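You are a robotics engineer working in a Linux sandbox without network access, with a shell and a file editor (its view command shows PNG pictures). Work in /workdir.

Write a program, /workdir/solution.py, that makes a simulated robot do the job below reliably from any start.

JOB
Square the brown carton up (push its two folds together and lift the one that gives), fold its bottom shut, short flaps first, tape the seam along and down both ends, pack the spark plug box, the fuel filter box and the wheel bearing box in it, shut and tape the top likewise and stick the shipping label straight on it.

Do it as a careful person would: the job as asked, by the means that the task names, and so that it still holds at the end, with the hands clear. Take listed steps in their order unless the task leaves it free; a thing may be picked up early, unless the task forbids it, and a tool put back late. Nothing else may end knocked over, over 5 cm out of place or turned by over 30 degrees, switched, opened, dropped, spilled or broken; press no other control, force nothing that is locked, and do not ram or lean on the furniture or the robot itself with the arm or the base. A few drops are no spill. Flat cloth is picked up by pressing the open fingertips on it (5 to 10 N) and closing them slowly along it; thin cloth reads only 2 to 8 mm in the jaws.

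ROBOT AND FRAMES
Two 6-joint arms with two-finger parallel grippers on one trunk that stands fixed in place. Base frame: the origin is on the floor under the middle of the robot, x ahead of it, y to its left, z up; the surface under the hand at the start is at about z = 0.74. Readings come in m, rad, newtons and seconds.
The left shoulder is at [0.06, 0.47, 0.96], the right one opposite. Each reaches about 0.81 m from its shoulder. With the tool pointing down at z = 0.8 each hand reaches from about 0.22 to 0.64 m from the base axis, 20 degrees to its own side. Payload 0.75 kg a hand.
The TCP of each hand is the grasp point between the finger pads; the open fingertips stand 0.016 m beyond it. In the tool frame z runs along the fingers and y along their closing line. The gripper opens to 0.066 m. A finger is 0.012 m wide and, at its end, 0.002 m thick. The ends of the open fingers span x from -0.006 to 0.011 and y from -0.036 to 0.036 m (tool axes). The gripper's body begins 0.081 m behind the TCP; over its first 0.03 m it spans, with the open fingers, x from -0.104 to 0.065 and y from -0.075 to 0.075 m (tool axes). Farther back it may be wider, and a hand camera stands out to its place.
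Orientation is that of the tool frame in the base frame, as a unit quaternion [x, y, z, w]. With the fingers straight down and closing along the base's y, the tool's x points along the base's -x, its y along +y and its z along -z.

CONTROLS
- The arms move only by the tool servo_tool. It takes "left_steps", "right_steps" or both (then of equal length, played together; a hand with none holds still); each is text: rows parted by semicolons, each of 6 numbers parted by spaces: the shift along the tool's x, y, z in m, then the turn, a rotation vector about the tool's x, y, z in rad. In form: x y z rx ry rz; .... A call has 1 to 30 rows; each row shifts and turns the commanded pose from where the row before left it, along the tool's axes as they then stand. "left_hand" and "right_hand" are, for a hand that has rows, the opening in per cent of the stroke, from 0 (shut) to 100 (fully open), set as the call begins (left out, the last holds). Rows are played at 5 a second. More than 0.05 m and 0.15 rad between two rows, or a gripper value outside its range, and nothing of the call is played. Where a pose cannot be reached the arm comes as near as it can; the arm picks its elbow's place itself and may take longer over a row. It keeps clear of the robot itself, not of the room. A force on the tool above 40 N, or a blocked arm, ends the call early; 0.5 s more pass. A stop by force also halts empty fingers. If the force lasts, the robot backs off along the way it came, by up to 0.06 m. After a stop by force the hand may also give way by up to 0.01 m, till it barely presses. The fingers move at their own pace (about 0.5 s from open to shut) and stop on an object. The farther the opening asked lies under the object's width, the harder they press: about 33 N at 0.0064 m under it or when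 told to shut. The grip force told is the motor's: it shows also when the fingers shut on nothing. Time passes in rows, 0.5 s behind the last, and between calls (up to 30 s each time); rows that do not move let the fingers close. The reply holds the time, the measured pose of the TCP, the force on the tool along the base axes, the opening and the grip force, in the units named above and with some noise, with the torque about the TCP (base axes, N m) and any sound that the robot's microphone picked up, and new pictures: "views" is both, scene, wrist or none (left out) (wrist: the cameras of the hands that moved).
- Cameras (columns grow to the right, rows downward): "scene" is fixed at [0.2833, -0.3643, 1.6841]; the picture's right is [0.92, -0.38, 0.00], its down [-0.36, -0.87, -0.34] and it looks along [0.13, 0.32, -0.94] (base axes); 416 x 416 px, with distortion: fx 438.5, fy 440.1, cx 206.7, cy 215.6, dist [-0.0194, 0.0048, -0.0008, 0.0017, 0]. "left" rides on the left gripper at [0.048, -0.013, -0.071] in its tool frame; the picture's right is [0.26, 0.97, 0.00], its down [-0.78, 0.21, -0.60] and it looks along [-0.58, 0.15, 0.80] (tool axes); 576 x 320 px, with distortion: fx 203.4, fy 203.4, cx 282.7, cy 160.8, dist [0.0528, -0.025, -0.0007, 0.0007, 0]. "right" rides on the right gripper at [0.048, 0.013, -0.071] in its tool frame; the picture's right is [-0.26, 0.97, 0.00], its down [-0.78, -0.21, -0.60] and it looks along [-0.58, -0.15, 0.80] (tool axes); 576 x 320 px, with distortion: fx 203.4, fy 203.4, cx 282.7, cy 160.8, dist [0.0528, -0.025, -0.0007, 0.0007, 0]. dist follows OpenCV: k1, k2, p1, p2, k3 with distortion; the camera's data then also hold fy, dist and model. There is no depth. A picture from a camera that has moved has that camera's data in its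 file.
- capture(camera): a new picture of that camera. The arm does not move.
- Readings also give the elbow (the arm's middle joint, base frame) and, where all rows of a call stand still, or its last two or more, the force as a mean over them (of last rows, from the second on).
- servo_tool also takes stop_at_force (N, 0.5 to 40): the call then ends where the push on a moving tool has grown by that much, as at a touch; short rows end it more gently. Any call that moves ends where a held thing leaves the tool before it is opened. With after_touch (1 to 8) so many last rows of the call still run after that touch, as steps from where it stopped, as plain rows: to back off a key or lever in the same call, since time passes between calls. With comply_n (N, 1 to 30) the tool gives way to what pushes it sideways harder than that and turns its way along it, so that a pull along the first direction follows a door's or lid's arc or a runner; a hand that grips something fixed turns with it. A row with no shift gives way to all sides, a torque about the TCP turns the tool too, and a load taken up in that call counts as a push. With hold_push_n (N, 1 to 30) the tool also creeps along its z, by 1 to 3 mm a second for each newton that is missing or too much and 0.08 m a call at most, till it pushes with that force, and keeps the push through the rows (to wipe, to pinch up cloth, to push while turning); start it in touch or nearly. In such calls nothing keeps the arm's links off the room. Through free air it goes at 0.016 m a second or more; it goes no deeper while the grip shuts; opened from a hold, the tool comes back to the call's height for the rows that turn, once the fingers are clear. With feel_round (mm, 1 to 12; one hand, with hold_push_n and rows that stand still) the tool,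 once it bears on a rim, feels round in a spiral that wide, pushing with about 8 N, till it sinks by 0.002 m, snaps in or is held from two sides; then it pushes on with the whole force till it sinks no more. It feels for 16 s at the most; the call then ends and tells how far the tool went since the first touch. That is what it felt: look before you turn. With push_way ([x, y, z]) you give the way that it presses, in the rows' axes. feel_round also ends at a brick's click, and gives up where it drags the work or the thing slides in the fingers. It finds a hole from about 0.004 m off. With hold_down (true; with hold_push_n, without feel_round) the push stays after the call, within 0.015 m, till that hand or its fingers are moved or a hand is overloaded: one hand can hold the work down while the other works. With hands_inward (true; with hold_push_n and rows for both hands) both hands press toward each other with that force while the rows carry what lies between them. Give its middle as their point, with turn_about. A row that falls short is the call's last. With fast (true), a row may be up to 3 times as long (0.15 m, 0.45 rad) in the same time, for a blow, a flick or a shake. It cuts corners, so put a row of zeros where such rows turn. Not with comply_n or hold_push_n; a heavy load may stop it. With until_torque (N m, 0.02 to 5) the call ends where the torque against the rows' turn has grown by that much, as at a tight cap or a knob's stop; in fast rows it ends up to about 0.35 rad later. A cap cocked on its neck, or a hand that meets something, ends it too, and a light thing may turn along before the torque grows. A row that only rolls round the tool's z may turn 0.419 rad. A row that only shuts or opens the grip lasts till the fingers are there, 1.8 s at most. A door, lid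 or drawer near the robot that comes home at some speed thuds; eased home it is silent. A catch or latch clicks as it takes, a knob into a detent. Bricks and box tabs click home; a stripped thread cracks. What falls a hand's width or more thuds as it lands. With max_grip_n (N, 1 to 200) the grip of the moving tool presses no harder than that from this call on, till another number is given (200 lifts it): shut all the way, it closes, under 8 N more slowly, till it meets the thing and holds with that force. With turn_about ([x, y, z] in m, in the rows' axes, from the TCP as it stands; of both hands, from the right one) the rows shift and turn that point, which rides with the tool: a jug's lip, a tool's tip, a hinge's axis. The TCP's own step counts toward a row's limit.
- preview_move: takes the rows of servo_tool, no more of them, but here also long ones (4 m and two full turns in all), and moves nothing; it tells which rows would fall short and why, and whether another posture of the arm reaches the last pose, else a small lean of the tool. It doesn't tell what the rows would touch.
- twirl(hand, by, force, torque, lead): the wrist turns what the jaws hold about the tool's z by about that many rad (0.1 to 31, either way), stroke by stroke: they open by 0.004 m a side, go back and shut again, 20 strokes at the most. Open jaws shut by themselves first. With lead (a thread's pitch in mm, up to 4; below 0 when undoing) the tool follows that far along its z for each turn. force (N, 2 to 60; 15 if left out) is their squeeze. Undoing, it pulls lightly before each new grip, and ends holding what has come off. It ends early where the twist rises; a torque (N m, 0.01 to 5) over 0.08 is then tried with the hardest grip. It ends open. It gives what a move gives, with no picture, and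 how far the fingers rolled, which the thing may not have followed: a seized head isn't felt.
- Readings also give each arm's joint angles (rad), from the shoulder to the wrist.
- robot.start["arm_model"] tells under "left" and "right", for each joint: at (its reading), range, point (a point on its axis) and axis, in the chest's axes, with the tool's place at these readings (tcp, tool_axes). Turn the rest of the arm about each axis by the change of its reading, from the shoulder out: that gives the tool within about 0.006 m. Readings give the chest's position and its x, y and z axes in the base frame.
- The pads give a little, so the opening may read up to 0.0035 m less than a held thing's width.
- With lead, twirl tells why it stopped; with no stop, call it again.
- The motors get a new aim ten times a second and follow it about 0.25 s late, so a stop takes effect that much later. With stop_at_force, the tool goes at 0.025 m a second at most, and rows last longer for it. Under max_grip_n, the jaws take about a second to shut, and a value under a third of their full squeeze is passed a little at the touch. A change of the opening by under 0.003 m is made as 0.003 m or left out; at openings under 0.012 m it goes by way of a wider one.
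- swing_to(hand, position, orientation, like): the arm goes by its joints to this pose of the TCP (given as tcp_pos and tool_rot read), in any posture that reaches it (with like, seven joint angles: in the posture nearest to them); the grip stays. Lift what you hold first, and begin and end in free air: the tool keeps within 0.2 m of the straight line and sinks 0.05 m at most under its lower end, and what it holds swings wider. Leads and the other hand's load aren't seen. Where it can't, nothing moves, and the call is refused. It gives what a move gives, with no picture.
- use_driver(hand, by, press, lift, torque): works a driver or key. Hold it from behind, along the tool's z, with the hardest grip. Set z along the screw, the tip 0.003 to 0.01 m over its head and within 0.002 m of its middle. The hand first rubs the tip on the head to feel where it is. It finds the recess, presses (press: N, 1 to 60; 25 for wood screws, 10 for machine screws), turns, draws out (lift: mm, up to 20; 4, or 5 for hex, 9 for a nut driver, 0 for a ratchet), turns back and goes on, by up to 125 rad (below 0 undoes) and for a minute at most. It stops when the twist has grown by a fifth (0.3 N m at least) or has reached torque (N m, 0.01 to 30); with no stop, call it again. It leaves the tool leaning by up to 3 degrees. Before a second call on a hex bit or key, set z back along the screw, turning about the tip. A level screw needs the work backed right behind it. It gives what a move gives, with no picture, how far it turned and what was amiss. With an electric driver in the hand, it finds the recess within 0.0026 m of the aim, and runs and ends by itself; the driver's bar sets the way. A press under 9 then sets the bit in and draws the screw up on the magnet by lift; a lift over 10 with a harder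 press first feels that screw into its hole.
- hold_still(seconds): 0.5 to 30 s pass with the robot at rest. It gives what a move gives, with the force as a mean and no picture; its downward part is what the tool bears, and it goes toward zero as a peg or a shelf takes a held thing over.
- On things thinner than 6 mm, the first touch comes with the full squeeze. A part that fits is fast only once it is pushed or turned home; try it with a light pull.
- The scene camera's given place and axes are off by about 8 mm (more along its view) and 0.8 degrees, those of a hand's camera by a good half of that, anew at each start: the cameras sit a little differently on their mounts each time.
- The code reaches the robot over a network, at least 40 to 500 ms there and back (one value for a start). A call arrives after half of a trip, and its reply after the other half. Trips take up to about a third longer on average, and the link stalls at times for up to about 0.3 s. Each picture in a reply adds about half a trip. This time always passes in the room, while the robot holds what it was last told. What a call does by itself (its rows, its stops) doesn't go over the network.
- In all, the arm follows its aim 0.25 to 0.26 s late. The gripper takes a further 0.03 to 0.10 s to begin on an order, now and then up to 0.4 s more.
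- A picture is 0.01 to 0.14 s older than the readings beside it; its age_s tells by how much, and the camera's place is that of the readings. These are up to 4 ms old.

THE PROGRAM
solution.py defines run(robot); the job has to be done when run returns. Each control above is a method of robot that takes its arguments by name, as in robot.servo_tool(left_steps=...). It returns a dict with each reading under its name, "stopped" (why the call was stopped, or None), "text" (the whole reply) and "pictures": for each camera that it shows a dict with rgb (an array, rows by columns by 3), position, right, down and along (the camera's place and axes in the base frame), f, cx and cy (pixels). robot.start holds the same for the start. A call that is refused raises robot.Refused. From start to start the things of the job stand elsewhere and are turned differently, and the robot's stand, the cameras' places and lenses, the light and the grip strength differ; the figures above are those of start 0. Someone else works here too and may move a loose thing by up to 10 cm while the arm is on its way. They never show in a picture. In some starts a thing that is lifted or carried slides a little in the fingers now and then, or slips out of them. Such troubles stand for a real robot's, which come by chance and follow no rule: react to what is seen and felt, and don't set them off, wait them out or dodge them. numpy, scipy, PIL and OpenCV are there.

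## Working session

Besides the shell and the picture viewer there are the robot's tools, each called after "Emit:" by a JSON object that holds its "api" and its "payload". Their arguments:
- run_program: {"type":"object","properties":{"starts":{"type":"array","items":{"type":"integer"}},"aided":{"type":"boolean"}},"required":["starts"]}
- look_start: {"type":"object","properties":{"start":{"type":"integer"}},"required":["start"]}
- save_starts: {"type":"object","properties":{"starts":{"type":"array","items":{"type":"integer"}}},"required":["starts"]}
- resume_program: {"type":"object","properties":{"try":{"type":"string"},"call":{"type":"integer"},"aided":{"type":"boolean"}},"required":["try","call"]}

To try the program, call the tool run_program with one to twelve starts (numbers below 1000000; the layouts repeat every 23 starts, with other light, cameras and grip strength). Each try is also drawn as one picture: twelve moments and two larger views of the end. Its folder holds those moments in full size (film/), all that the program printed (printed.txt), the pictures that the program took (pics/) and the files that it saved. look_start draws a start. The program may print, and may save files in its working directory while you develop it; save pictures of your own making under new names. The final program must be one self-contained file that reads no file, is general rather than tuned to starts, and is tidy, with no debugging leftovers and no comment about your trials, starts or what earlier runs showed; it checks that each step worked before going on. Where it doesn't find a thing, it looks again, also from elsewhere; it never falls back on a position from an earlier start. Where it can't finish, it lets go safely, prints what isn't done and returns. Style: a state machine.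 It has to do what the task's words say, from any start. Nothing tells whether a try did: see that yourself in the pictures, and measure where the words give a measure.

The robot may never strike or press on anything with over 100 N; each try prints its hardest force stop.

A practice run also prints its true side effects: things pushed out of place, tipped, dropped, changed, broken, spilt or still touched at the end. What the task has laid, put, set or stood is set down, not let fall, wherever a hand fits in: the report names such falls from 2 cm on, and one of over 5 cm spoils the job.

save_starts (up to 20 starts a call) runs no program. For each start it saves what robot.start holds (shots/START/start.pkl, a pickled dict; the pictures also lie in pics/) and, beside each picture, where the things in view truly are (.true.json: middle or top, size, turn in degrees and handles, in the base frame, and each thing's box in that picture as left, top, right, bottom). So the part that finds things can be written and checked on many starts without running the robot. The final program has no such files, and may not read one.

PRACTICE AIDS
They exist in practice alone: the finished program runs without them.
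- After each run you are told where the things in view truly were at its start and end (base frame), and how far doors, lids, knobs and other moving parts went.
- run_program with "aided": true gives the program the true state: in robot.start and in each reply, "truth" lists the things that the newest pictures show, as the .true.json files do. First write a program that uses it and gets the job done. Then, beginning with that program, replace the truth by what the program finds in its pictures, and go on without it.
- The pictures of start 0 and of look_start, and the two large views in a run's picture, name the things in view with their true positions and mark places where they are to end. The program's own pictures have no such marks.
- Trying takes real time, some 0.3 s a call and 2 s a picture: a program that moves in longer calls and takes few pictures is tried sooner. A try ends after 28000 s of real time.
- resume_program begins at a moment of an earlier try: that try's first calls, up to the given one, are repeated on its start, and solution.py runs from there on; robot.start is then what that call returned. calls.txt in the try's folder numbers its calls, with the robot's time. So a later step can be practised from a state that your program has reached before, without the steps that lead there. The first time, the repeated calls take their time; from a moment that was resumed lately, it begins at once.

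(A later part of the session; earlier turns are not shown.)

```bash
cd /workdir; sed -n 375,523p src/p1_core.py; cat src/p4_things.py src/p5_cell.py
```

```text
    def call(self, control, **arguments):
        try:
            return self.read(getattr(self.robot, control)(**arguments))
        except self.robot.Refused as refusal:
            raise Trouble(f"{control} was refused: {refusal}")

    @staticmethod
    def reset(arm):
        arm.drift, arm.slack, arm.push = np.zeros(6), np.zeros(6), np.zeros(3)
        arm.goal = arm.q.copy()
        arm.sent = arm.command(arm.goal)

    def look(self, camera):
        picture = self.call("capture", camera=camera)
        picture = picture["pictures"][camera] if "pictures" in picture else picture
        view = View(picture, self.arms.get(camera), self.casts[camera])
        view.pose = view.placed(self.scene_errors if view.arm is None else view.arm.errors)
        return view

    def swing(self, arm, q):
        """Goes by the joints, in free air. This also fixes where the commanded pose is."""
        arm.goal = arm.q.copy()
        asked = arm.command(q)
        try:
            reply = self.call("swing_to", hand=arm.name, position=asked.p.tolist(),
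                              orientation=Rotation.from_matrix(asked.R).as_quat().tolist(),
                              like=np.insert(q, 2, 0.0).tolist())
        except Trouble:
            self.reset(arm)
            raise
        arm.sent = asked
        self.check(reply, [arm])

    def check(self, reply, arms):
        if reply.get("stopped"):
            for arm in arms:
                self.reset(arm)
            raise (Lost if "left the tool" in reply["stopped"] else Trouble)(f"the move was stopped: {reply['stopped']}")

    def play(self, joints, push=None, **options):
        """Plays rows of joint readings; joints maps each moving arm to its rows, push to its force at their end or at each."""
        count = len(next(iter(joints.values())))
        ramps = {arm: force if np.ndim(force) == 2 else np.linspace(arm.push, force, count + 1)[1:]
                 for arm, force in (push or {}).items()}
        joints = {**{arm: [arm.goal] * count for arm in ramps}, **joints}
        rows = {arm: [] for arm in joints}
        for n, stations in enumerate(zip(*joints.values())):
            steps = {}
            for arm, q in zip(joints, stations):
                if arm in ramps:
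                    arm.push = ramps[arm][n]
                asked = arm.command(q)
                steps[arm], arm.sent = arm.sent.inv() @ asked, asked
            gaps = np.array([Pose().gap(step) for step in steps.values()])
            parts = max(1, math.ceil((gaps / (0.049, 0.148)).max()))
            for arm, step in steps.items():
                spin = rotvec(step.R) / parts
                rows[arm] += [np.r_[turn(-i * spin) @ step.p / parts, spin] for i in range(parts)]
        for first in range(0, len(next(iter(rows.values()))), 30):
            texts = {arm.name + "_steps": "; ".join(" ".join(f"{v:.6f}" for v in row) for row in part[first:first + 30])
                     for arm, part in rows.items()}
            self.check(self.call("servo_tool", views="none", **texts, **options), joints)

    def move(self, paths, speed=0.12, spin=0.5, push=None, **options):
        """Follows straight lines through the poses; paths maps each moving arm to as many of them."""
        paths = {arm: [path] if isinstance(path, Pose) else list(path) for arm, path in paths.items()}
        joints = {arm: [] for arm in paths}
        last = {arm: arm.target for arm in paths}
        arrivals = [0]
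        for goals in zip(*paths.values()):
            gaps = [last[arm].gap(goal) for arm, goal in zip(paths, goals)]
            count = max(1, *(math.ceil(max(d / speed, a / spin) / self.ROW - 1e-6) for d, a in gaps))
            for arm, goal in zip(paths, goals):
                for i in range(1, count + 1):
                    pose = last[arm].toward(goal, i / count)
                    q = arm.ik(pose)
                    if arm.room(pose) < 0 or abs(q - (joints[arm] or [arm.goal])[-1]).max() > 1.0:
                        raise Trouble(f"the {arm.name} arm cannot follow a path near {pose.p.round(3)}")
                    joints[arm].append(q)
                last[arm] = goal
            arrivals.append(arrivals[-1] + count)
        push = {arm: force if np.ndim(force) == 1 else make_interp_spline(arrivals, [arm.push, *force], 1)(
            np.arange(arrivals[-1]) + 1) for arm, force in (push or {}).items()}
        self.play(joints, push, **options)

    def follow(self, arms, grip, stations, **options):
        """Moves through the poses, and exerts the forces, that grip gives for an arm's side and each station."""
        plans = {arm: [grip(arm.side, *station) for station in stations] for arm in arms}
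        self.move({arm: [pose for pose, _ in plan] for arm, plan in plans.items()},
                  push={arm: [force for _, force in plan] for arm, plan in plans.items()}, **options)

    @staticmethod
    def expect(arms, within, trouble):
        """Checks that the hands have got to where they were sent."""
        if any(arm.miss > within for arm in arms):
            raise Trouble(trouble)

    def pause(self, seconds):
        self.call("hold_still", seconds=seconds)

    def sweep(self, routes, **options):
        """Goes straight through joint space; routes maps each moving arm to the postures it passes."""
        for arm in routes:
            arm.drift = np.zeros(6)
        self.play(self.paced(routes), **options)

    def paced(self, routes):
        """As many rows of joint readings for each arm, from where it is through the postures of its route."""
        timed = {}
        for arm, route in routes.items():
            stops = [arm.goal, *np.reshape(route, (-1, 6))]
            fine = np.vstack([arm.goal] + [np.linspace(a, b, 13)[1:] for a, b in zip(stops, stops[1:])])
            poses = [arm.fk(q) for q in fine]
            gaps = np.column_stack([[a.gap(b) for a, b in zip(poses, poses[1:])], abs(np.diff(fine, axis=0)).max(1)])
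            paces = (0.14, 0.5, 0.9) if arm.held else (0.22, 0.68, 1.2)
            timed[arm] = np.r_[0, np.cumsum((gaps / paces).max(1) + 1e-6)], fine
        count = math.ceil(max(times[-1] for times, _ in timed.values()) / self.ROW)
        return {arm: make_interp_spline(times, fine, 1)(np.linspace(0, times[-1], count + 1)[1:])
                for arm, (times, fine) in timed.items()}

    def settle(self, *arms, within=0.0015, tries=3):
        """Takes up what sag and friction have left, in free air."""
        self.expect(arms, 0.011, "a hand is held up by something")
        for _ in range(tries):
            off = [arm for arm in arms if arm.miss > within]
            if not off:
                return
            for arm in off:
                miss = arm.goal - arm.q
                far = abs(miss) > 0.12 * DEG
                onward = far & (np.sign(miss) * arm.slack > 0.5)
                arm.drift += np.where(onward, 1.0, 0.6 * far) * miss
                arm.slack = np.where(far, np.sign(miss), arm.slack)
            self.play({arm: [arm.goal] for arm in off})

    def press(self, push, rows=4):
        """Changes the force that the fingertips exert where they are."""
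        for arm, force in push.items():
            before, sag = arm.push, arm.give(arm.goal)[0]
            arm.push = force
            arm.slack = np.clip(arm.slack + (sag - arm.give(arm.goal)[0]) / (0.25 * DEG), -1, 1)
            arm.push = before
        self.play({arm: [arm.goal] * rows for arm in push}, push)

    def grip(self, arm, width, force=200):
        """Sets the opening and waits for the fingers."""
        self.play({arm: [arm.goal] * 3}, max_grip_n=force,
                  **{arm.name + "_hand": float(np.clip(100 * width / STROKE, 0, 100))})


# ---------------------------------------------------------------- the things of the job

CARD = (TAN, ORANGE, WHITE)
END, SIDE, SHEET = 0.1115, 0.077, 0.00175        # middles of the carton's end and side walls; half the card's thickness
SHORT_HINGE, LONG_HINGE, FLAP = 0.0465, 0.0505, 0.075
LID = LONG_HINGE + SHEET                         # outer face of the shut long flaps
NEAR, FAR, LEFT, RIGHT = range(1, 5)             # where the upper flaps' angles stand in the carton's shape


class Carton(Thing):
    """The squared carton: x runs along the seam, z toward the end that is being worked on.

    Its shape is the shear, then the inward angles of the four upper and of the four lower flaps.
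    """

    taped = False                                # whether tape holds the upper flaps

    def __init__(self, pose, shape):
        super().__init__("carton", None, pose, 0.008)
        self.shape = np.array(shape, float)

    @property
    def spread(self):
        if self.pose.R[2, 2] < 0.5:
            return 0.02, 0.02, 0.003, 0.08, 0, 0.1, 0.08
        return (0.02, 0.02, 0, 0, 0, 0.1, 0.02) + (0 if self.taped else 0.2,) * 4

    def parts(self, shape):
        shear = shape[0]
        across = SIDE * (rz(shear) @ Y)
        walls = ((-END * X, math.pi + shear, SIDE, SHORT_HINGE), (END * X, shear, SIDE, SHORT_HINGE),
                 (across, math.pi / 2, END, LONG_HINGE), (-across, -math.pi / 2, END, LONG_HINGE))
        walls = [(Pose(middle, rz(yaw)), width, hinge) for middle, yaw, width, hinge in walls]
        parts = [Solid(wall, (SHEET, width + SHEET, hinge), CARD) for wall, width, hinge in walls]
        for up, angles in ((1, shape[1:5]), (-1, shape[5:])):
            for (wall, width, hinge), angle in zip(walls, angles):
                frame = wall @ Pose(up * hinge * Z, ry(-up * angle)) @ Pose(up * FLAP / 2 * Z)
                parts.append(Solid(frame, (SHEET, width - 0.0045, FLAP / 2), CARD))
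        return parts

    def stood(self, place, pitch):
        """Its pose when it is tipped about its y by the pitch and just touches the table at the place."""
        R = place.R @ ry(pitch * DEG)
        depth = -min((part.points(1.0) @ R[2]).min() for part in self.parts(self.shape))
        return Pose((*place.p[:2], TABLE + depth), R)


def make_tube(crease):
    """The opened carton as it springs back while it lies on an end wall that starts from this crease."""
    rise, shear = 78 * DEG, -12 * DEG
    return Carton(crease @ Pose(END * (rx(rise) @ Y) - SIDE * Y + SHEET * Z, rx(shear) @ ry(-90 * DEG)), [shear] + [0] * 8)


def make_flat_carton(place):
    return Thing("flat carton", [Solid(Pose(0.0055 * Z), (0.1245, 0.1825, 0.004), CARD)], place, 0.012)


def make_box(name, size, colours):
    return Thing(name, [Solid(Pose(), vec(*size) / 2, colours)], Pose((0, 0, BOARD_TOP + size[2] / 2)), 0.003)


def make_gun():
    """The tape gun: its frame lies in the roller, x away from the handle, y toward the roll, z along the roller."""
    parts = [Solid(Pose((-0.2295, 0.033, 0)), (0.0645, 0.0103, 0.016), (RED,)),
             Solid(Pose((-0.106, 0.06, 0)), (0.036, 0.036, 0.0245), (RED,), 24),
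             Solid(Pose((-0.106, 0.06, 0)), (0.053, 0.053, 0.024), (ORANGE, RED), 24),
             Solid(flat(-0.033, 0.034, -61 * DEG), (0.045, 0.0003, 0.024), (ORANGE, TAN)),
             Solid(Pose(), (0.012, 0.012, 0.027), sides=12),
             Solid(Pose((-0.124, 0.047, -0.0275)), (0.054, 0.029, 0.0015)),
             Solid(flat(-0.045, 0.028, -32 * DEG, -0.0275), (0.05, 0.016, 0.0015))]
    return Thing("tape gun", parts, Pose((0, 0, BOARD_TOP + 0.029)), 0.004)


def make_label():
    return Thing("label", [Solid(Pose(), (0.057, 0.038, 0.0002), (WHITE,))], Pose((0, 0, BOARD_TOP + 0.075)), 0.005)


def make_leaflet():
    """The leaflet on its stand; its frame lies in its lower edge."""
    sheet = Pose(R=ry(30 * DEG)) @ Pose(0.152 * Z)
    return Thing("leaflet", [Solid(sheet, (0.001, 0.21, 0.152), (WHITE, TAN))], Pose((0, 0, TABLE)), 0.015)


def block(name, place, size):
    """A plain box that stands at the place and only has to be kept clear of."""
    return Thing(name, [Solid(Pose(size[2] / 2 * Z), vec(*size) / 2)], place)


# ---------------------------------------------------------------- free moves and looks

EYES_FAR = ((-0.10, 0.26, 0.22), (0.06, 0.27, 0.22), (-0.2, 0.14, 0.25))
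EYES_NEAR = ((-0.07, -0.03, 0.17), (0.03, -0.08, 0.18), (-0.12, 0.06, 0.24))


class Cell(Body):
    """The robot with a model of what stands round it. It plans free moves and keeps track of things."""

    MARGINS = (0.02, 0.014, 0.008)                # room to be left on a free way: as much as can be had

    def __init__(self, robot):
        super().__init__(robot)
        self.both = (self.left, self.right)
        self.table = block("table", flat(0.7, 0, 0, TABLE - 0.1), (0.9, 1.6, 0.1))
        self.things = [self.table, block("stand", flat(0, 0, 0, TABLE), (0.34, 1.4, 0.095))]
        self.things += [block("shoulder", Pose(arm.shoulder - (0.03, 0, 0.13)), (0.17, 0.17, 0.2)) for arm in self.both]

    def obstacles(self, *spared):
        return [solid for thing in self.things if thing not in spared and not thing.hold for solid in thing.solids]

    @staticmethod
    def clearance(arm, postures, solids, width=None):
        """Distance between the arm and the nearest solid, in each posture."""
        bulks = [arm.bulk(q, width) for q in postures]
        points, radii = np.array([bulk[0] for bulk in bulks]), bulks[0][1]
        least = np.full(len(points), 0.1)
        for solid in solids:
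            near = (solid.distance(points[:, ::7]) - radii[::7]).min(1) < least + 0.06
            if near.any():
                least[near] = np.minimum(least[near], (solid.distance(points[near]) - radii).min(1))
        return least

    def apart(self, postures):
        """Distance between the two arms in each row; postures maps the arms that move to as many rows."""
        count = len(next(iter(postures.values())))
        gaps = []
        for pair in zip(*(postures.get(arm, [arm.goal] * count) for arm in self.both)):
            (a, ra), (b, rb) = (arm.bulk(q) for arm, q in zip(self.both, pair))
            gaps.append((cdist(a, b) - ra[:, None] - rb).min() if a[:, 1].min() - b[:, 1].max() < 0.1 else 0.1)
        return np.array(gaps)

    def route(self, arm, goal, alone):
        """Postures that lead the arm to the goal through free air, or None. Alone, it also avoids the other arm."""
        solids = self.obstacles()

        def free(postures):
            gaps = self.clearance(arm, postures, solids)
            return np.minimum(gaps, self.apart({arm: postures}) - 0.015) if alone else gaps

        def ways_out(q):
            pose, wrist = arm.fk(q), 1 if q[4] > 0 else -1
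            home = unit((arm.shoulder - pose.p) * (1, 1, 0))
            poses = [pose.back(0.07)] + [pose.shifted(up * Z + out * home) for up, out in
                                         ((0.07, 0), (0.05, 0.07), (0.13, 0.03), (0.12, 0.12), (0.2, 0.08))]
            return [[]] + [[arm.ik(p, wrist)] for p in poses if arm.room(p, wrist) > 0.03]

        ends, checked = free([arm.goal, goal]).min() - 0.002, {}

        def gap(a, b):
            key = a.tobytes() + b.tobytes()
            if key not in checked:
                count = 2 + int(max(abs(b - a).max() / 0.15, abs(b - a)[:3].max() / 0.04))
                checked[key] = free(np.linspace(a, b, count)).min()
            return checked[key]

        middles = ([], [REST], [np.r_[REST[:3], goal[3:]]], [np.r_[REST[:3], arm.goal[3:]], np.r_[REST[:3], goal[3:]]])
        routes = [[arm.goal, *a, *m, *b, goal] for a in ways_out(arm.goal) for m in middles for b in ways_out(goal)]
        routes.sort(key=lambda stops: (abs(np.diff(stops, axis=0)) * (3, 3, 3, 1, 1, 1)).max(1).sum() + 0.1 * len(stops))
        for margin, stops in itertools.product(self.MARGINS, routes):
            if all(gap(a, b) >= min(margin, ends) for a, b in zip(stops, stops[1:])):
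                return stops[1:]
        return None

    def travel(self, goals, **options):
        """Brings arms to postures through free air, together where they keep clear of each other."""
        routes = {arm: self.route(arm, q, len(goals) == 1) for arm, q in goals.items()}
        if None in routes.values():
            raise Trouble("no free way was found for an arm")
        if len(goals) > 1:
            gaps = self.apart(self.paced(routes))
            if gaps.min() < min(0.035, gaps[0] - 0.003, gaps[-1] - 0.003):
                self.travel({self.left: REST})
                for arm in (self.right, self.left):
                    self.travel({arm: goals[arm]}, **{k: v for k, v in options.items() if k.startswith(arm.name)})
                return
        self.sweep(routes, **options)
        for arm, q in goals.items():
            if abs(arm.q - q).max() > 0.2:
                self.swing(arm, q)

    @staticmethod
    def take(arm, thing, hold):
        arm.held, thing.hold = thing, hold

    @staticmethod
    def leave(arm, place):
        arm.held.pose, arm.held.hold = place, None
        arm.held, arm.load, arm.probe = None, Arm.load, Arm.probe

    def anchor(self, *arms):
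        for arm in arms:
            arm.drift = np.zeros(6)
            self.swing(arm, arm.goal)

    def vantage(self, arm, eye, target, other):
        """The nearest free posture that puts the hand's camera at the eye and the target above its fingers, or None.

        If the other arm is about to move, other maps it to its goal.
        """
        postures = []
        for roll, wrist in itertools.product(np.arange(0, 360, 20) * DEG, (1, -1)):
            pose = Pose(eye, aim(target - eye, vec(1, 0.01, 0.02)) @ rz(roll) @ rx(-0.25)) @ arm.seat.inv()
            if arm.room(pose, wrist) > 0.15:
                postures.append(arm.ik(pose, wrist))
        postures.sort(key=lambda q: abs(q - arm.goal).max())
        solids = self.obstacles()
        return next((q for q in postures if self.clearance(arm, [q], solids)[0] > 0.035
                     and self.apart({a: [goal] for a, goal in {**other, arm: q}.items()})[0] > 0.045), None)

    def views(self, *arms):
        """Pictures from the scene camera and from these hands."""
        return [self.look(camera) for camera in ["scene"] + [arm.name for arm in arms]]

    def look_at(self, target, offsets):
        """Pictures of a place; offsets maps arms to where their cameras are to stand from it."""
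        goals = {}
        for arm, offset in offsets.items():
            q = self.vantage(arm, target + offset, target, goals)
            if q is not None:
                goals[arm] = q
        if goals:
            self.travel(goals)
        return self.views(*goals)

    def fit(self, thing, views):
        """Fits a thing to the views and tells whether they show it there. If not, it stays as it was thought to be."""
        before = thing.pose, thing.shape
        share, count = refine(thing, views, self.obstacles(thing, self.table), thing.spread, Pose(thing.pose.p))
        if share > 0.45 and share * count > 11:
            return True
        thing.pose, thing.shape = before
        return False

    def gauge(self, arm, spread, blur=12.0):
        """Looks how the thing in a hand sits between the fingers."""
        thing = arm.held
        thing.pose = arm.pose @ thing.hold
        refine(thing, [self.look(arm.name)], [], spread, arm.pose.back(-0.01), blur)
        thing.hold = arm.pose.inv() @ thing.pose

    def spot(self, thing, views, reach, swing):
        """Searches the views for a thing, round the place where it was thought to be."""
        before = thing.pose
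        seek(thing, views, reach, swing)
        if self.fit(thing, views):
            return True
        thing.pose = before
        return False

    def find(self, thing, arms, reach=0.13, swing=0.7):
        """Looks at a thing, from one side after the other until it is found. Returns the views that show it."""
        for x, y, z in EYES_FAR if thing.step > 0.006 else EYES_NEAR:
            views = self.look_at(thing.middle, {arm: (x, y * arm.side, z) for arm in arms})
            if self.fit(thing, views) or self.spot(thing, views, reach, swing):
                return views
        raise Trouble(f"the {thing.name} was not found")

    def approach(self, thing, poses, wrist, watch=(), **options):
        """Brings hands to poses that hang on where a thing is, and follows it if it has been moved meanwhile.

        The cameras of the hands that watch are used as well.
        """
        for _ in range(4):
            goals = {arm: arm.posture(pose, wrist) for arm, pose in poses().items()}
            self.travel(goals, **options)
            self.anchor(*goals)
            self.settle(*goals)
            before = thing.pose
            if not self.fit(thing, self.views(*goals, *watch)):
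                self.find(thing, watch or list(goals))
            elif np.less(before.gap(thing.pose), (0.008, 0.08)).all():
                return
        raise Trouble(f"the {thing.name} is not where it was seen")
```

```bash
cd /workdir; cat src/p6_grips.py; sed -n 1,200p src/p7_carton.py
```

```text
# ---------------------------------------------------------------- where the hands go; angles in degrees
# A function that takes a side (1 left, -1 right) gives the tool's pose and the force that it exerts there.

def sin(degrees):
    return math.sin(degrees * DEG)


def cos(degrees):
    return math.cos(degrees * DEG)


def slant(heading, tilt):
    """Fingers that point down and are tilted toward the heading."""
    return rz(heading * DEG) @ ry(-tilt * DEG) @ DOWN


def corner_at(point, R, x=0.004):
    """Tool pose that puts the fingertips at the point; x picks their far edge (-0.002), middle or camera edge (0.01)."""
    return Pose(point - R @ vec(x, 0, TIP), R)


def resting(point, R, normal=Z):
    """Tool pose whose fingertips rest on a surface at the point."""
    return corner_at(point + normal * (abs(normal @ R) @ (0.006, 0.001, 0)), R)


def fork(side, frame, y, z, tilt, force=0.0, down=0.0):
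    """Open fingers that stand against a fold of the carton."""
    pose = corner_at(vec(0, y, max(z, 0.012 * sin(tilt))), slant(-90 * side, tilt), -0.002)
    return frame @ pose, -side * force * frame.R[:, 1] - down * Z


def forks_on_folds(side, frame, opening, rise, crease, left_tilt, right_tilt, force, lift):
    """The tube stands on a crease, is opened so far, and its long lower wall has risen so far from the table."""
    spread, lifted = 0.0025 * sin(opening / 2), opening - rise
    if side > 0:
        return fork(1, frame, crease + 0.22 * cos(rise) + spread, 0.223 * sin(rise) - 0.001 + lift, left_tilt, force,
                    (3 + force / 4) * (rise < 1))
    return fork(-1, frame, crease - 0.148 * cos(lifted) - spread, max(0.154 * sin(lifted) - 0.002 + lift, 0.011),
                right_tilt, force)


def dragging(side, frame, lift=0.0, force=0.0, goal=None):
    """Open fingers on top of the flat carton, which they draw toward the goal."""
    point = vec(0, side * 0.11, 0.007 + lift)
    draw = unit(goal @ point - frame @ point) if goal else np.zeros(3)
    return frame @ resting(point, slant(-90 * side, 15)), force * (0.4 * draw - Z)


def skew(side, K):
    """How far the right hand stays behind the carton's turn, to spare its reach."""
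    return -0.7 * math.atan2(-K.R[0, 1], K.R[1, 1]) if side < 0 else 0.0


def palm(side, K, lean, force=0.0, out=0.0):
    """Fingertips against a long wall; they grip the card only while they point no more than a little downward."""
    normal, above = K.R @ (side * Y), K.R @ ry(lean * DEG) @ Z
    tilt = math.asin(min(sin(25), 0.2 / max(0.01, above[2]))) / DEG
    R = rz(skew(side, K)) @ aim(-(normal * cos(tilt) + above * sin(tilt)), -above)
    return tip_at(K.p + normal * (SIDE + 0.0015 + out + 0.002 * sin(tilt)), R), -force * normal


def splaying(side, K, angle, load=1.0):
    """Shut fingers that bend a long flap outward."""
    radius, tilt = 0.058, np.interp(angle, (30, 115), (33, 18 if side > 0 else 33))
    way, normal = vec(0, side * sin(angle), cos(angle)), vec(0, -side * cos(angle), sin(angle))
    gap = SHEET + (FLAP - radius) * max(0.0, math.tan((tilt + 16 - angle) * DEG))
    point = vec(0, side * SIDE, LONG_HINGE) + radius * way + gap * normal
    return K @ corner_at(point, slant(-90 * side + skew(side, K) / DEG, tilt), 0.01), -load * 0.25 / radius * K.R @ normal


def folding_short(side, K, angle, load=1.0, aside=0.0):
    """Shut fingers that fold a short flap inward: the left hand the far one.

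    The hands lean away from each other, and are turned so that the fingers' tapered sides do not shear the carton.
    """
    radius, lean = np.interp(angle, (20, 60, 90, 146), (0.058, 0.041, 0.037, 0.04)), np.interp(angle, (0, 50, 110, 140), (0, 6, 6, 0))
    way, normal = vec(-side * sin(angle), 0, cos(angle)), vec(side * cos(angle), 0, sin(angle))
    gap = SHEET + (FLAP - radius) * math.tan(max(0, 18 - angle) * DEG) + 0.002 * abs(cos(angle))
    point = vec(side * END, side * aside, SHORT_HINGE) + radius * way + gap * normal
    R = ry(side * lean * DEG) @ slant(-90 * side - 7, np.interp(angle, (20, 120), (28, 11)))
    return K @ corner_at(point, R, 0.01), -load * 0.22 / radius * K.R @ normal


def folding_long(side, K, angle, load=1.0, out=0.0):
    """Shut fingers that fold a long flap inward. At first they slide toward its hinge, which holds the carton down."""
    radius = np.interp(angle, (-65, -18, 10), (0.064, 0.059, 0.056))
    way, normal = vec(0, -side * sin(angle), cos(angle)), vec(0, side * cos(angle), sin(angle))
    R = slant(-78 - K.yaw / DEG, 45) if side > 0 else slant(57, 50)
    gap = SHEET + (FLAP - radius) * math.tan(max(0, -18 - angle) * DEG)
    point = vec(0.03, side * (SIDE + out), LONG_HINGE) + radius * way + gap * normal
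    steep = max(angle, 15)
    push = vec(0, side * cos(steep), sin(steep))
    return K @ resting(point, R, push), -load * 0.25 / radius * K.R @ push


def straddling(K, y=0.0, lift=0.0):
    """The right hand's open fingers across the seam, one on each long flap; the one on the left flap may be lifted."""
    R = slant(57, 50)
    across = unit(np.cross(R[:, 1] * np.sign(R[0, 1]), Z))
    return K @ resting(vec(0.03, y, LID + lift / 2), turn(-across * lift / STROKE) @ R)


def holding_side(K):
    """The right hand's open fingers on the right long flap, clear of the tape."""
    return K @ resting(vec(-0.02, -0.06, LID), slant(72, 50))


GUN_MASS, GUN_CENTRE = 0.38, vec(-0.115, 0.05, 0)
GUN_GRIP = tip_at(vec(-0.19, 0.033, -0.014), DOWN @ rz(math.pi))       # the tool's pose in the gun's frame
ROLLER = 0.012


def about(point, R):
    return Pose(point - R @ point, R)


def grasping(G):
    """Fingers round the handle of the gun that lies at G, a little rolled to keep the forearm off its stop."""
    return (G @ about(vec(0, 0.033, 0), rx(-10 * DEG)) @ GUN_GRIP).shifted(-0.001 * Z)


def rolled(G, angle, lift=0.0):
    """The gun that lay at G, rolled up onto the rim of its roll, and turned there to spare the wrist."""
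    rim, swing = vec(-0.106, 0.113, -0.027), max(0.0, 14 * DEG - G.yaw) * np.clip((angle - 30) / 55, 0, 1)
    return (G @ about(rim, rz(swing) @ rx(-angle * DEG))).shifted(lift * Z)


def gun_over(K, x, z, lean):
    """The gun with its roller across the seam, and its handle leaning from the upright toward the far end."""
    return K @ Pose((x, 0, z), ry(lean * DEG) @ np.column_stack([-Z, -X, Y]))


def taping(hold, K, x, z, lean, forward=0.0, up=0.0):
    """The tool's pose that puts the roller there while it exerts these forces; the wrist's roll gives under them."""
    G, force = gun_over(K, x, z, lean), K.R @ vec(forward, 0, up)
    tool = G @ hold.inv()
    twist = (np.cross(G.p - tool.p, force) + np.cross(G @ GUN_CENTRE - tool.p, 9.81 * GUN_MASS * Z)) @ tool.R[:, 2]
    return tool @ Pose(R=rz(2.5 * DEG * twist)), force


def pinching(B, height, heading, lean, along):
    """Fingers round the top of a box whose middle is at B."""
    return B @ Pose(R=rz(heading * DEG)) @ corner_at(vec(along, 0, height / 2 - 0.011), slant(0, lean))


def nipping(F, yaw, x, z, y=0.0):
    """Fingers above and below a label whose frame is F, turned by the yaw from its length."""
    return F @ tip_at(vec(x, y, z), ry(22 * DEG) @ rz(yaw * DEG) @ aim(X, Y)) @ Pose(-0.004 * X)


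# ---------------------------------------------------------------- squaring, turning and folding the carton

LANE = flat(0.43, 0.025, 0, TABLE)                # where the carton is opened and tumbled
WORK = {"bottom": flat(0.375, 0.035, 34 * DEG, TABLE), "packing": flat(0.348, 0.022, 24 * DEG, TABLE),
        "top": flat(0.423, 0.064, 42.5 * DEG, TABLE)}

# Stations of forks_on_folds. The tube is opened well past square, as it springs back, and then rolled onto an end wall.
OPENING = np.array([(8, 0, -0.035, 12, 2, 21, 0), (14, 0, -0.035, 13, 3, 16, 0), (22, 0, -0.035, 15, 4, 10, 0),
                    (30, 0, -0.035, 17, 6, 7, 0), (45, 4, -0.044, 22, 8, 4, 0), (60, 11, -0.052, 27, 8, 3, 0),
                    (90, 22, -0.09, 36, 8, 3, 0), (115, 35, -0.11, 44, 12, 3, 0), (130, 41, -0.12, 50, 16, 3, 0),
                    (138, 45, -0.13, 54, 20, 4, 0.001), (136, 55, -0.1, 46, 28, 5, 0.002),
                    (136, 66, -0.065, 37, 37, 5, 0.002), (134, 76, -0.02, 30, 44, 5, 0.002),
                    (120, 78, 0, 30, 44, 3, 0.001), (104, 82, 0.04, 28, 44, 2, 0), (88, 85, 0.068, 28, 42, 1, -0.001)])
LANDING = LANE @ Pose(0.058 * Y)                  # where that crease ends up
FORK_TRIES = ((12, 1, 22), (9, 3, 25), (15, 0, 25))   # tilts of the left and right fingers, and push
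# Where along its fold the right hand may stand, and its opening there.
FORK_SEATS = ((0, STROKE), (0.012, 0.054), (-0.012, 0.054), (0, 0.04), (0.02, 0.04), (-0.02, 0.04), (0.028, 0.024), (-0.028, 0.024))
SQUEEZE, LIFT = 14.0, 0.015
SQUEEZE_SHEAR = 2 * DEG                           # what the squeeze itself does to an open carton
SPLAY = {"bottom": (45, 22), "top": (115, 63)}    # how far the long flaps are bent outward, and where they stay


class Folder(Cell):
    """The states that work on the carton itself. Each returns the name of the next."""

    carton = spares_board = None
    boxes = ()                                    # those that are not yet packed
    end = "bottom"                                # the end that is being worked on
    shorts_down = False
    attempt = 0                                   # how often the present state has been entered before
    failed = None                                 # the state in which the carton was last seen to be amiss

    def flaps(self, *which):
        return self.carton.shape[list(which)] / DEG

    @property
    def splayed(self):
        return self.flaps(LEFT, RIGHT).max() < 14 - SPLAY[self.end][1]

    @property
    def loose(self):
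        """Whether no flap keeps the carton square."""
        return self.end == "bottom" and not self.shorts_down

    @property
    def bench(self):
        """Where the carton has to stand for what comes next."""
        return WORK["packing" if self.end == "top" and (self.boxes or self.splayed) else self.end]

    def astray(self, leeway):
        shift, swing = self.footing().gap(self.bench)
        return max(shift / 0.01, swing / (2.5 * DEG)) > leeway

    def fork_room(self, place, shift=0.0, width=STROKE):
        """How much room the hands have at the folds of a flat carton that lies at the place."""
        gaps = []
        for arm, tilt, frame, opening, spared in zip(self.both, FORK_TRIES[0], (place, place @ Pose(shift * X)),
                                                     (STROKE, width), (None, self.spares_board)):
            poses = [fork(arm.side, frame, arm.side * 0.19, 0.004 * (arm.side < 0), tilt)[0], forks_on_folds(arm.side, frame, *OPENING[4])[0]]
            if min(arm.room(pose, 1) for pose in poses) < 0.15:
                return -1.0
            solids = self.obstacles(self.carton, self.table, spared)
            gaps += [self.clearance(arm, [arm.ik(pose, 1) for pose in poses], solids, opening).min()]
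        return min(gaps)

    def best_seat(self):
        return max(FORK_SEATS, key=lambda seat: min(self.fork_room(self.carton.pose, *seat), 0.005) + 0.03 * seat[1])

    def best_place(self):
        """The place near by that leaves most room at the folds, and that the flat carton can be slid to."""
        now, outline = self.carton.pose, lattice((-0.126, -0.185, 0.003), (0.126, 0.185, 0.003))
        solids = self.obstacles(self.carton, self.table)

        def gaps(place):
            return np.array([solid.distance((place @ outline) * (1, 1, 0) + solid.frame.p[2] * Z).min() for solid in solids])

        def worth(place):
            shift, swing = now.gap(place)
            return min(self.fork_room(place), 0.012) - 0.03 * shift - 0.004 * swing - 0.02 * abs(place.p[0] - 0.45)

        allowed = np.minimum(gaps(now) - 0.001, 0.003)
        places = [flat(x, y, yaw * DEG, TABLE) for x in (0.42, 0.45, 0.48)
                  for y in now.p[1] + np.arange(-0.06, 0.061, 0.006) for yaw in range(-20, 21, 5)]
        for place in sorted(places, key=worth, reverse=True):
            if all((gaps(now.toward(place, t)) > allowed).all() for t in (0.25, 0.5, 0.75, 1)):
                return place
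        return now

    def make_room(self):
        """Slides the flat carton along the table if the fingers cannot get behind both of its folds."""
        blank, hands = self.carton, self.both
        if self.fork_room(blank.pose, *self.best_seat()) > 0.0045 - 0.0025 * self.attempt:
            return "square"
        self.approach(blank, lambda: {arm: dragging(arm.side, blank.pose, 0.05)[0] for arm in hands}, 1,
                      left_hand=100, right_hand=100)
        start, goal = blank.pose, self.best_place()
        self.follow(hands, dragging, [(start, 0.01)], speed=0.08)
        self.follow(hands, dragging, [(start,)], speed=0.02)
        self.press({arm: -9 * Z for arm in hands})
        beyond = start.toward(goal, 1.2)
        self.press({arm: dragging(arm.side, start, 0, 9, beyond)[1] for arm in hands}, 2)
        self.follow(hands, dragging, [(start.toward(goal, t), 0, 9, beyond) for t in (0.25, 0.5, 0.75, 1)], speed=0.02, spin=0.2)
        self.expect(hands, 0.02, "the flat carton does not slide")
        self.press({arm: 0 * Z for arm in hands})
        self.follow(hands, dragging, [(goal, 0.05)], speed=0.08)
        blank.pose = goal
        self.find(blank, hands)
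        return "make_room"

    def square(self):
        """Pushes the two folds together, lifts the right one, and leaves the opened tube on an end wall."""
        blank, hands = self.carton, self.both
        left_tilt, right_tilt, push = FORK_TRIES[self.attempt % len(FORK_TRIES)]
        shift, width = self.best_seat()

        def beside(side, out, left_up, right_up, force=0.0, left_down=0.0, right_down=0.0):
            if side > 0:
                return fork(1, blank.pose, out, left_up, left_tilt, force, left_down)
            return fork(-1, blank.pose @ Pose(shift * X), -out, right_up, right_tilt, force, right_down)

        def opening(side, way, *station):
            return forks_on_folds(side, blank.pose.toward(LANE, way) @ Pose(shift * X * (side < 0)), *station)

        self.approach(blank, lambda: {arm: beside(arm.side, 0.193, 0.05, 0.05)[0] for arm in hands}, 1,
                      left_hand=100, right_hand=100 * width / STROKE)
        if self.fork_room(blank.pose, shift, width) < -0.002:
            raise Trouble("there is no room for the fingers behind the folds")
        self.follow(hands, beside, [(0.193, 0.016, 0.016)], speed=0.08)
        self.settle(*hands)
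        self.follow(hands, beside, [(0.191, 0, 0.006)], speed=0.03)
        self.press({self.left: -7 * Z}, 3)
        self.follow(hands, beside, [(0.1835, -0.0015, 0.003, 0, 4, 2)], speed=0.02)
        self.press({arm: beside(arm.side, 0.1835, 0, 0, push, 9, 2)[1] for arm in hands})
        self.expect(hands, 0.01, "the fingers slid over a fold of the flat carton")
        self.follow(hands, beside, [(0.1835, -0.0015, 0.017, push, 9)], speed=0.01)
        self.expect(hands, 0.009, "the fold was not lifted")
        stations = np.column_stack([np.interp(range(len(OPENING)), (4, 8), (0, 1)), OPENING])
        for first, last in ((0, 3), (3, 5), (5, 9), (9, len(stations) - 1)):
            self.follow(hands, opening, make_interp_spline(range(len(stations)), stations, 1)(
                np.linspace(first, last, 3 * (last - first) + 1)), speed=0.04 if last < 6 else 0.06)
            self.expect(hands, 0.012, "the carton did not open between the hands")
        self.move({self.left: [self.left.target.shifted(d) for d in (0.03 * Y, vec(0, 0.09, 0.03))],
                   self.right: [self.right.target.shifted(d) for d in (vec(0, -0.02, 0.01), vec(0, -0.06, 0.15))]}, speed=0.08)
        self.adopt(make_tube(LANDING))
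        self.find(self.carton, hands)
        return "stand_up"

    def adopt(self, carton):
        """Takes this for the model of the carton from now on."""
        self.things[self.things.index(self.carton)] = self.carton = carton

    def footing(self):
        """Where the carton is on the table; for a lying one that leans, where it will be once it is squared."""
        K = self.carton.pose
        middle = K.p - 0.75 * END * K.R[2, 0] * K.R[:, 0]
        return flat(*middle[:2], math.atan2(-K.R[0, 1], K.R[1, 1]), TABLE)

    def carry(self, pitch, stops, leans):
        """Takes the carton between the hands as it lies at the pitch, and tips and turns it through the stops.

        Each stop is a place and a pitch. The leans turn the left and right fingers about the line between the hands.
        """
        carton, hands = self.carton, self.both
        above, ahead = 0.032 * (self.end == "top"), 0.016 * (not self.loose)      # keep the left hand off the robot's stand
        eaves = 0.05 * (self.end == "top" and self.splayed)
        wide = 0.03 + eaves + END * abs(math.sin(carton.shape[0])) * (pitch != 0)

        def holding(side, place, pitch, lift=0.0, force=0.0, out=0.0, shear=0.0):
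            middle = carton.stood(place, pitch).shifted(lift * Z) @ Pose((ahead * (side > 0) - side * SIDE * shear, 0, above))
            return palm(side, middle, leans[side < 0], force, out)

        self.approach(carton, lambda: {arm: holding(arm.side, self.footing(), pitch, 0.015, out=wide)[0] for arm in hands},
                      -1, left_hand=100, right_hand=0)
        start = (self.footing(), pitch)
        shear = carton.shape[0] - SQUEEZE_SHEAR if pitch == 0 and self.loose else 0.0
        carton.shape[0] = 0
        self.follow(hands, holding, [(*start, 0, 0, out, shear) for out in (wide - 0.015, 0)], speed=0.03)
        self.press({arm: holding(arm.side, *start, 0, SQUEEZE)[1] for arm in hands})
        self.expect(hands, 0.012, "the carton is not between the hands")
        self.follow(hands, holding, [(*start, LIFT, SQUEEZE)], speed=0.04)
        for (a, first), (b, last) in zip([start, *stops], stops):
            self.follow(hands, holding, [(a.toward(b, t), first + t * (last - first), LIFT, SQUEEZE)
                                         for t in np.linspace(0.1, 1, 10)], speed=0.08, spin=0.4)
            carton.pose = carton.stood(b, last)
            self.expect(hands, 0.012, "the carton slipped from between the hands")
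        self.follow(hands, holding, [(*stops[-1], -0.001, SQUEEZE)], speed=0.02)
        self.press({arm: 0 * Z for arm in hands})
        self.follow(hands, holding, [(*stops[-1], 0.002, 0, 0.012), (*stops[-1], 0.035, 0, 0.03 + 1.2 * eaves)], speed=0.04)

    def stand_up(self):
        """Stands the lying carton up, with the end that points toward the robot on top."""
        self.carry(-90, [(LANE, -10), (self.bench, 0)], (20, 10))
        self.find(self.carton, self.both)
        return "place"

    def place(self):
        """Sets the standing carton right if it is not square or not where the arms can work on it."""
        if self.astray(2 if self.loose else 1.4 if self.bench is WORK["packing"] else 1) or self.loose and abs(self.carton.shape[0]) > 5.5 * DEG:
```

```bash
cd /workdir; sed -n 200,330p src/p7_carton.py; cat src/p9_machine.py
```

```text
        if self.astray(2 if self.loose else 1.4 if self.bench is WORK["packing"] else 1) or self.loose and abs(self.carton.shape[0]) > 5.5 * DEG:
            self.carry(0, [(self.bench, 0)], (15 * (not self.loose), 0))
            self.find(self.carton, self.both)
            return "place"
        if self.shorts_down:
            return "fold_long"
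        if not self.splayed:
            return "splay"
        return "fetch_box" if self.end == "top" and self.boxes else "fold_short"

    def lay_down(self):
        """Tips the carton, whose bottom is taped, away from the robot, so that its top points toward it."""
        self.carry(0, [(LANE, 10), (LANE, 90)], (-15, -15))
        self.find(self.carton, self.both)
        return "turn_to_top"

    def turn_to_top(self):
        self.adopt(Carton(self.carton.pose @ Pose(R=ry(math.pi)), [0] * 5 + [90 * DEG] * 4))
        self.end, self.shorts_down = "top", False
        return "stand_up"

    def guesses(self):
        """How the carton may lie after the last failure, each way with the state that goes on from there."""
        if self.failed in ("make_room", "square"):
            return [("make_room", make_flat_carton(LANE)), ("stand_up", make_tube(LANDING))]
        shape, splay = self.carton.shape, -SPLAY[self.end][1]
        if self.failed == "stand_up":
            ways = [("stand_up", -90, shape), ("place", 0, shape)]
        elif self.failed == "lay_down":
            ways = [("turn_to_top", 90, shape), ("lay_down", 0, shape)]
        else:
            flaps = itertools.product([88], (splay, 35, 90)) if self.shorts_down else itertools.product((0, 45, 88), (0, splay))
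            ways = [("place", 0, np.r_[shape[0], np.repeat(angles, 2) * DEG, shape[5:]]) for angles in flaps]
        return [(state, Carton(self.carton.stood(self.footing(), pitch), shape)) for state, pitch, shape in ways]

    def find_carton(self):
        """Looks how the carton lies after something has gone wrong with it."""
        x, y, z = EYES_FAR[self.attempt % len(EYES_FAR)]
        views = self.look_at(LANE @ (0.1 * Z), {arm: (x, y * arm.side, z) for arm in self.both})
        guesses, shares = self.guesses(), []
        for _, guess in guesses:
            seek(guess, views, 0.12, 0.6)
            shares.append(refine(guess, views, self.obstacles(self.carton, self.table), guess.spread, Pose(guess.pose.p))[0])
        if max(shares) < 0.45:
            raise Trouble("the carton does not lie in any way that can be worked on")
        state, guess = guesses[np.argmax(shares)]
        self.adopt(guess)
        return state

    def bend(self, grip, stations, speed=0.04, within=0.011):
        """Leads both hands along the arcs of two flaps."""
        self.follow(self.both, grip, [(self.carton.pose, *np.atleast_1d(station)) for station in stations], speed=speed)
        self.expect(self.both, within, "a flap does not give")

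    def rise(self, height):
        self.move({arm: arm.target.shifted(height * Z) for arm in self.both})

    def splay(self):
        """Bends the long flaps outward, so that the hands have room over the opening."""
        carton, hands = self.carton, self.both
        self.approach(carton, lambda: {arm: splaying(arm.side, carton.pose, -3)[0].shifted(0.045 * Z) for arm in hands}, 1,
                      left_hand=0, right_hand=0)
        self.bend(splaying, [(-3, 0)], 0.06)
        self.settle(*hands)
        most, rest = SPLAY[self.end]
        self.bend(splaying, np.arange(5, most + 1, 10))
        self.pause(2)
        self.bend(splaying, [(angle, 0) for angle in np.linspace(most - 20, 0.5 * rest - 8, 4)], 0.06)
        self.rise(0.06)
        carton.shape[[LEFT, RIGHT]] = -rest * DEG
        self.find(carton, hands)
        if not self.splayed:
            raise Trouble("the long flaps did not stay open")
        return "place"

    def fold_short(self):
        """Folds both short flaps deep into the carton, so that they spring back no farther than level.

        They only pass between the long walls while the carton is square; opposite shifts of the hands shear it so.
        """
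        carton, hands = self.carton, self.both
        self.approach(carton, lambda: {arm: folding_short(arm.side, carton.pose, -10)[0].shifted(0.045 * Z) for arm in hands},
                      1, left_hand=0, right_hand=0)
        self.bend(folding_short, [(-10, 0)], 0.08)
        self.settle(*hands)
        self.bend(folding_short, (0, 15, 30, 45, 60), within=0.014)
        for aside, angles in ((0.004, (65, 75, 90, 105)), (0.009, [105]), (-0.002, [105])):
            self.bend(folding_short, [(angle, 1, aside * self.loose) for angle in angles], within=0.02)
            if max((arm.pose.p - arm.target.p)[2] for arm in hands) < 0.008:
                break
        else:
            raise Trouble("the short flaps do not pass between the long walls")
        self.bend(folding_short, (120, 135, 146, 156), within=0.013)
        self.pause(2.5)
        self.bend(folding_short, [(angle, 0) for angle in (120, 90, 55)], 0.05)
        self.rise(0.04)
        carton.shape[[NEAR, FAR]] = 88 * DEG
        self.find(carton, hands)
        if self.flaps(NEAR, FAR).min() < 76:
            raise Trouble("the short flaps did not stay down")
        self.shorts_down = True
        return "fold_long"

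    def fold_long(self):
        """Folds the long flaps over the short ones and leaves the right hand on both."""
        carton, (left, right) = self.carton, self.both
        first = self.flaps(LEFT, RIGHT).min()
        self.approach(carton, lambda: {arm: folding_long(arm.side, carton.pose, first, 0, 0.02)[0].shifted(0.06 * Z)
                                       for arm in self.both}, 1, left_hand=0, right_hand=0)
        self.bend(folding_long, [(first, 0, 0.02)], 0.1)
        self.settle(left, right)
        self.bend(folding_long, [(first, 0.3), *np.linspace(min(first + 8, 90), 90, 13)], within=0.012)
        K = carton.pose
        carton.shape[1:5] = 90 * DEG
        self.move({right: straddling(K, -0.015, 0.008)}, speed=0.005, right_hand=100)
        self.move({right: [straddling(K, -0.003, 0.008), straddling(K)]}, speed=0.02)
        self.press({right: -18 * Z, left: 0 * Z})
        self.move({left: left.target.back(0.1).shifted(0.05 * Z)}, left_hand=100)
        self.expect([right], 0.009, "the long flaps are not down")
        self.find(carton, [left])
        if self.flaps(LEFT, RIGHT).min() < 80:
            raise Trouble("a long flap got away from the fingers")
        if not self.astray(1.3):
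            return "fetch_gun"
        self.press({right: 0 * Z})
        self.move({right: right.target.shifted(0.08 * Z)}, speed=0.05)
        carton.shape[[LEFT, RIGHT]] = 35 * DEG
        self.find(carton, self.both)
        return "place"


# ---------------------------------------------------------------- the machine

class Machine(Job):
    """Runs the states, and decides where to go on when one of them fails."""

    VISITS = {"place": 9, "find_carton": 6}       # how often a state may be entered for the same piece of work ...
    USUAL_VISITS = 4                              # ... and any other
    # Where to go on with empty hands after a failure. All other states begin again by finding the carton.
    FALLBACKS = {"take_stock": "take_stock", "fetch_box": "fetch_box", "pack": "fetch_box", "return_gun": "check_seam",
                 "fetch_label": "fetch_label", "stick_label": "press_label", "press_label": "press_label", "finish": None}

    def __init__(self, robot):
        super().__init__(robot)
        self.state = "take_stock"
        self.visits = Counter()
        self.undone = ["shut and tape its bottom", *(f"pack the {name}" for name in SPARES),
                       "shut and tape its top", "stick the label straight on it"]

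    def work(self):
        while self.state:
            self.step()
        squaring = ["square the carton up"] * (not isinstance(self.carton, Carton))
        print("Not done: " + "; ".join(squaring + self.undone) + "." if self.undone else "The job is done.")

    def step(self):
        piece = self.state, self.end, len(self.boxes)
        self.attempt = self.visits[piece]
        self.visits[piece] += 1
        if self.attempt >= self.VISITS.get(self.state, self.USUAL_VISITS):
            print(f"Giving up after {self.attempt} tries at {self.state}.")
            self.state = "finish"
        try:
            self.state = getattr(self, self.state)()
        except Trouble as trouble:
            print(f"In {self.state}: {trouble}.")
            self.state = self.recover(trouble)

    def recover(self, trouble):
        """Frees the hands and returns the state to go on with."""
        state, (left, right) = self.state, self.both
        for arm in self.both:
            if arm.held and isinstance(trouble, Lost):
                self.gun_dropped |= arm.held is self.gun
                self.leave(arm, flat(*(arm.pose @ arm.held.hold).p[:2], arm.held.pose.yaw, arm.held.pose.p[2]))
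        holds_down = state in ("fetch_gun", "tape", "return_gun") and right.push.any() and right.miss < 0.009
        for arm in [left] if holds_down and (left.held or state == "fetch_gun") else self.both:
            with suppress(Trouble):
                self.back_off(arm)
        if state == "finish":
            return None
        if left.held or right.held:
            return "return_gun" if left.held else "pack" if self.boxes else "stick_label"
        if state == "fetch_gun" and holds_down:
            return state
        if state != "find_carton":
            self.failed = state
        return self.FALLBACKS.get(state, "find_carton")

    def back_off(self, arm):
        """Takes the force off a hand, opens it if it is empty, and draws it back from whatever it touches."""
        arm.drift = np.zeros(6)
        self.play({arm: [arm.q] * 3}, {arm: 0 * Z})
        if arm.held:
            self.move({arm: arm.target.shifted(0.09 * Z)}, speed=0.05)
            return
        self.grip(arm, min(STROKE, arm.width + 0.012))
        self.move({arm: [arm.target.back(0.025), arm.target.back(0.04).shifted(0.07 * Z)]}, speed=0.05)

    def finish(self):
        """Sets down whatever a hand still holds, and takes both hands away."""
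        for arm in self.both:
            with suppress(Trouble):
                if arm.held:
                    drop = (arm.pose @ arm.held.hold @ arm.held.cloud)[:, 2].min() - TABLE
                    self.move({arm: arm.target.shifted(-drop * Z)}, speed=0.025, stop_at_force=20)
            with suppress(Trouble):
                if arm.held or arm.push.any():
                    arm.held, arm.load = None, Arm.load
                    self.back_off(arm)
        self.travel({arm: REST for arm in self.both})


def run(robot):
    Machine(robot).work()
```

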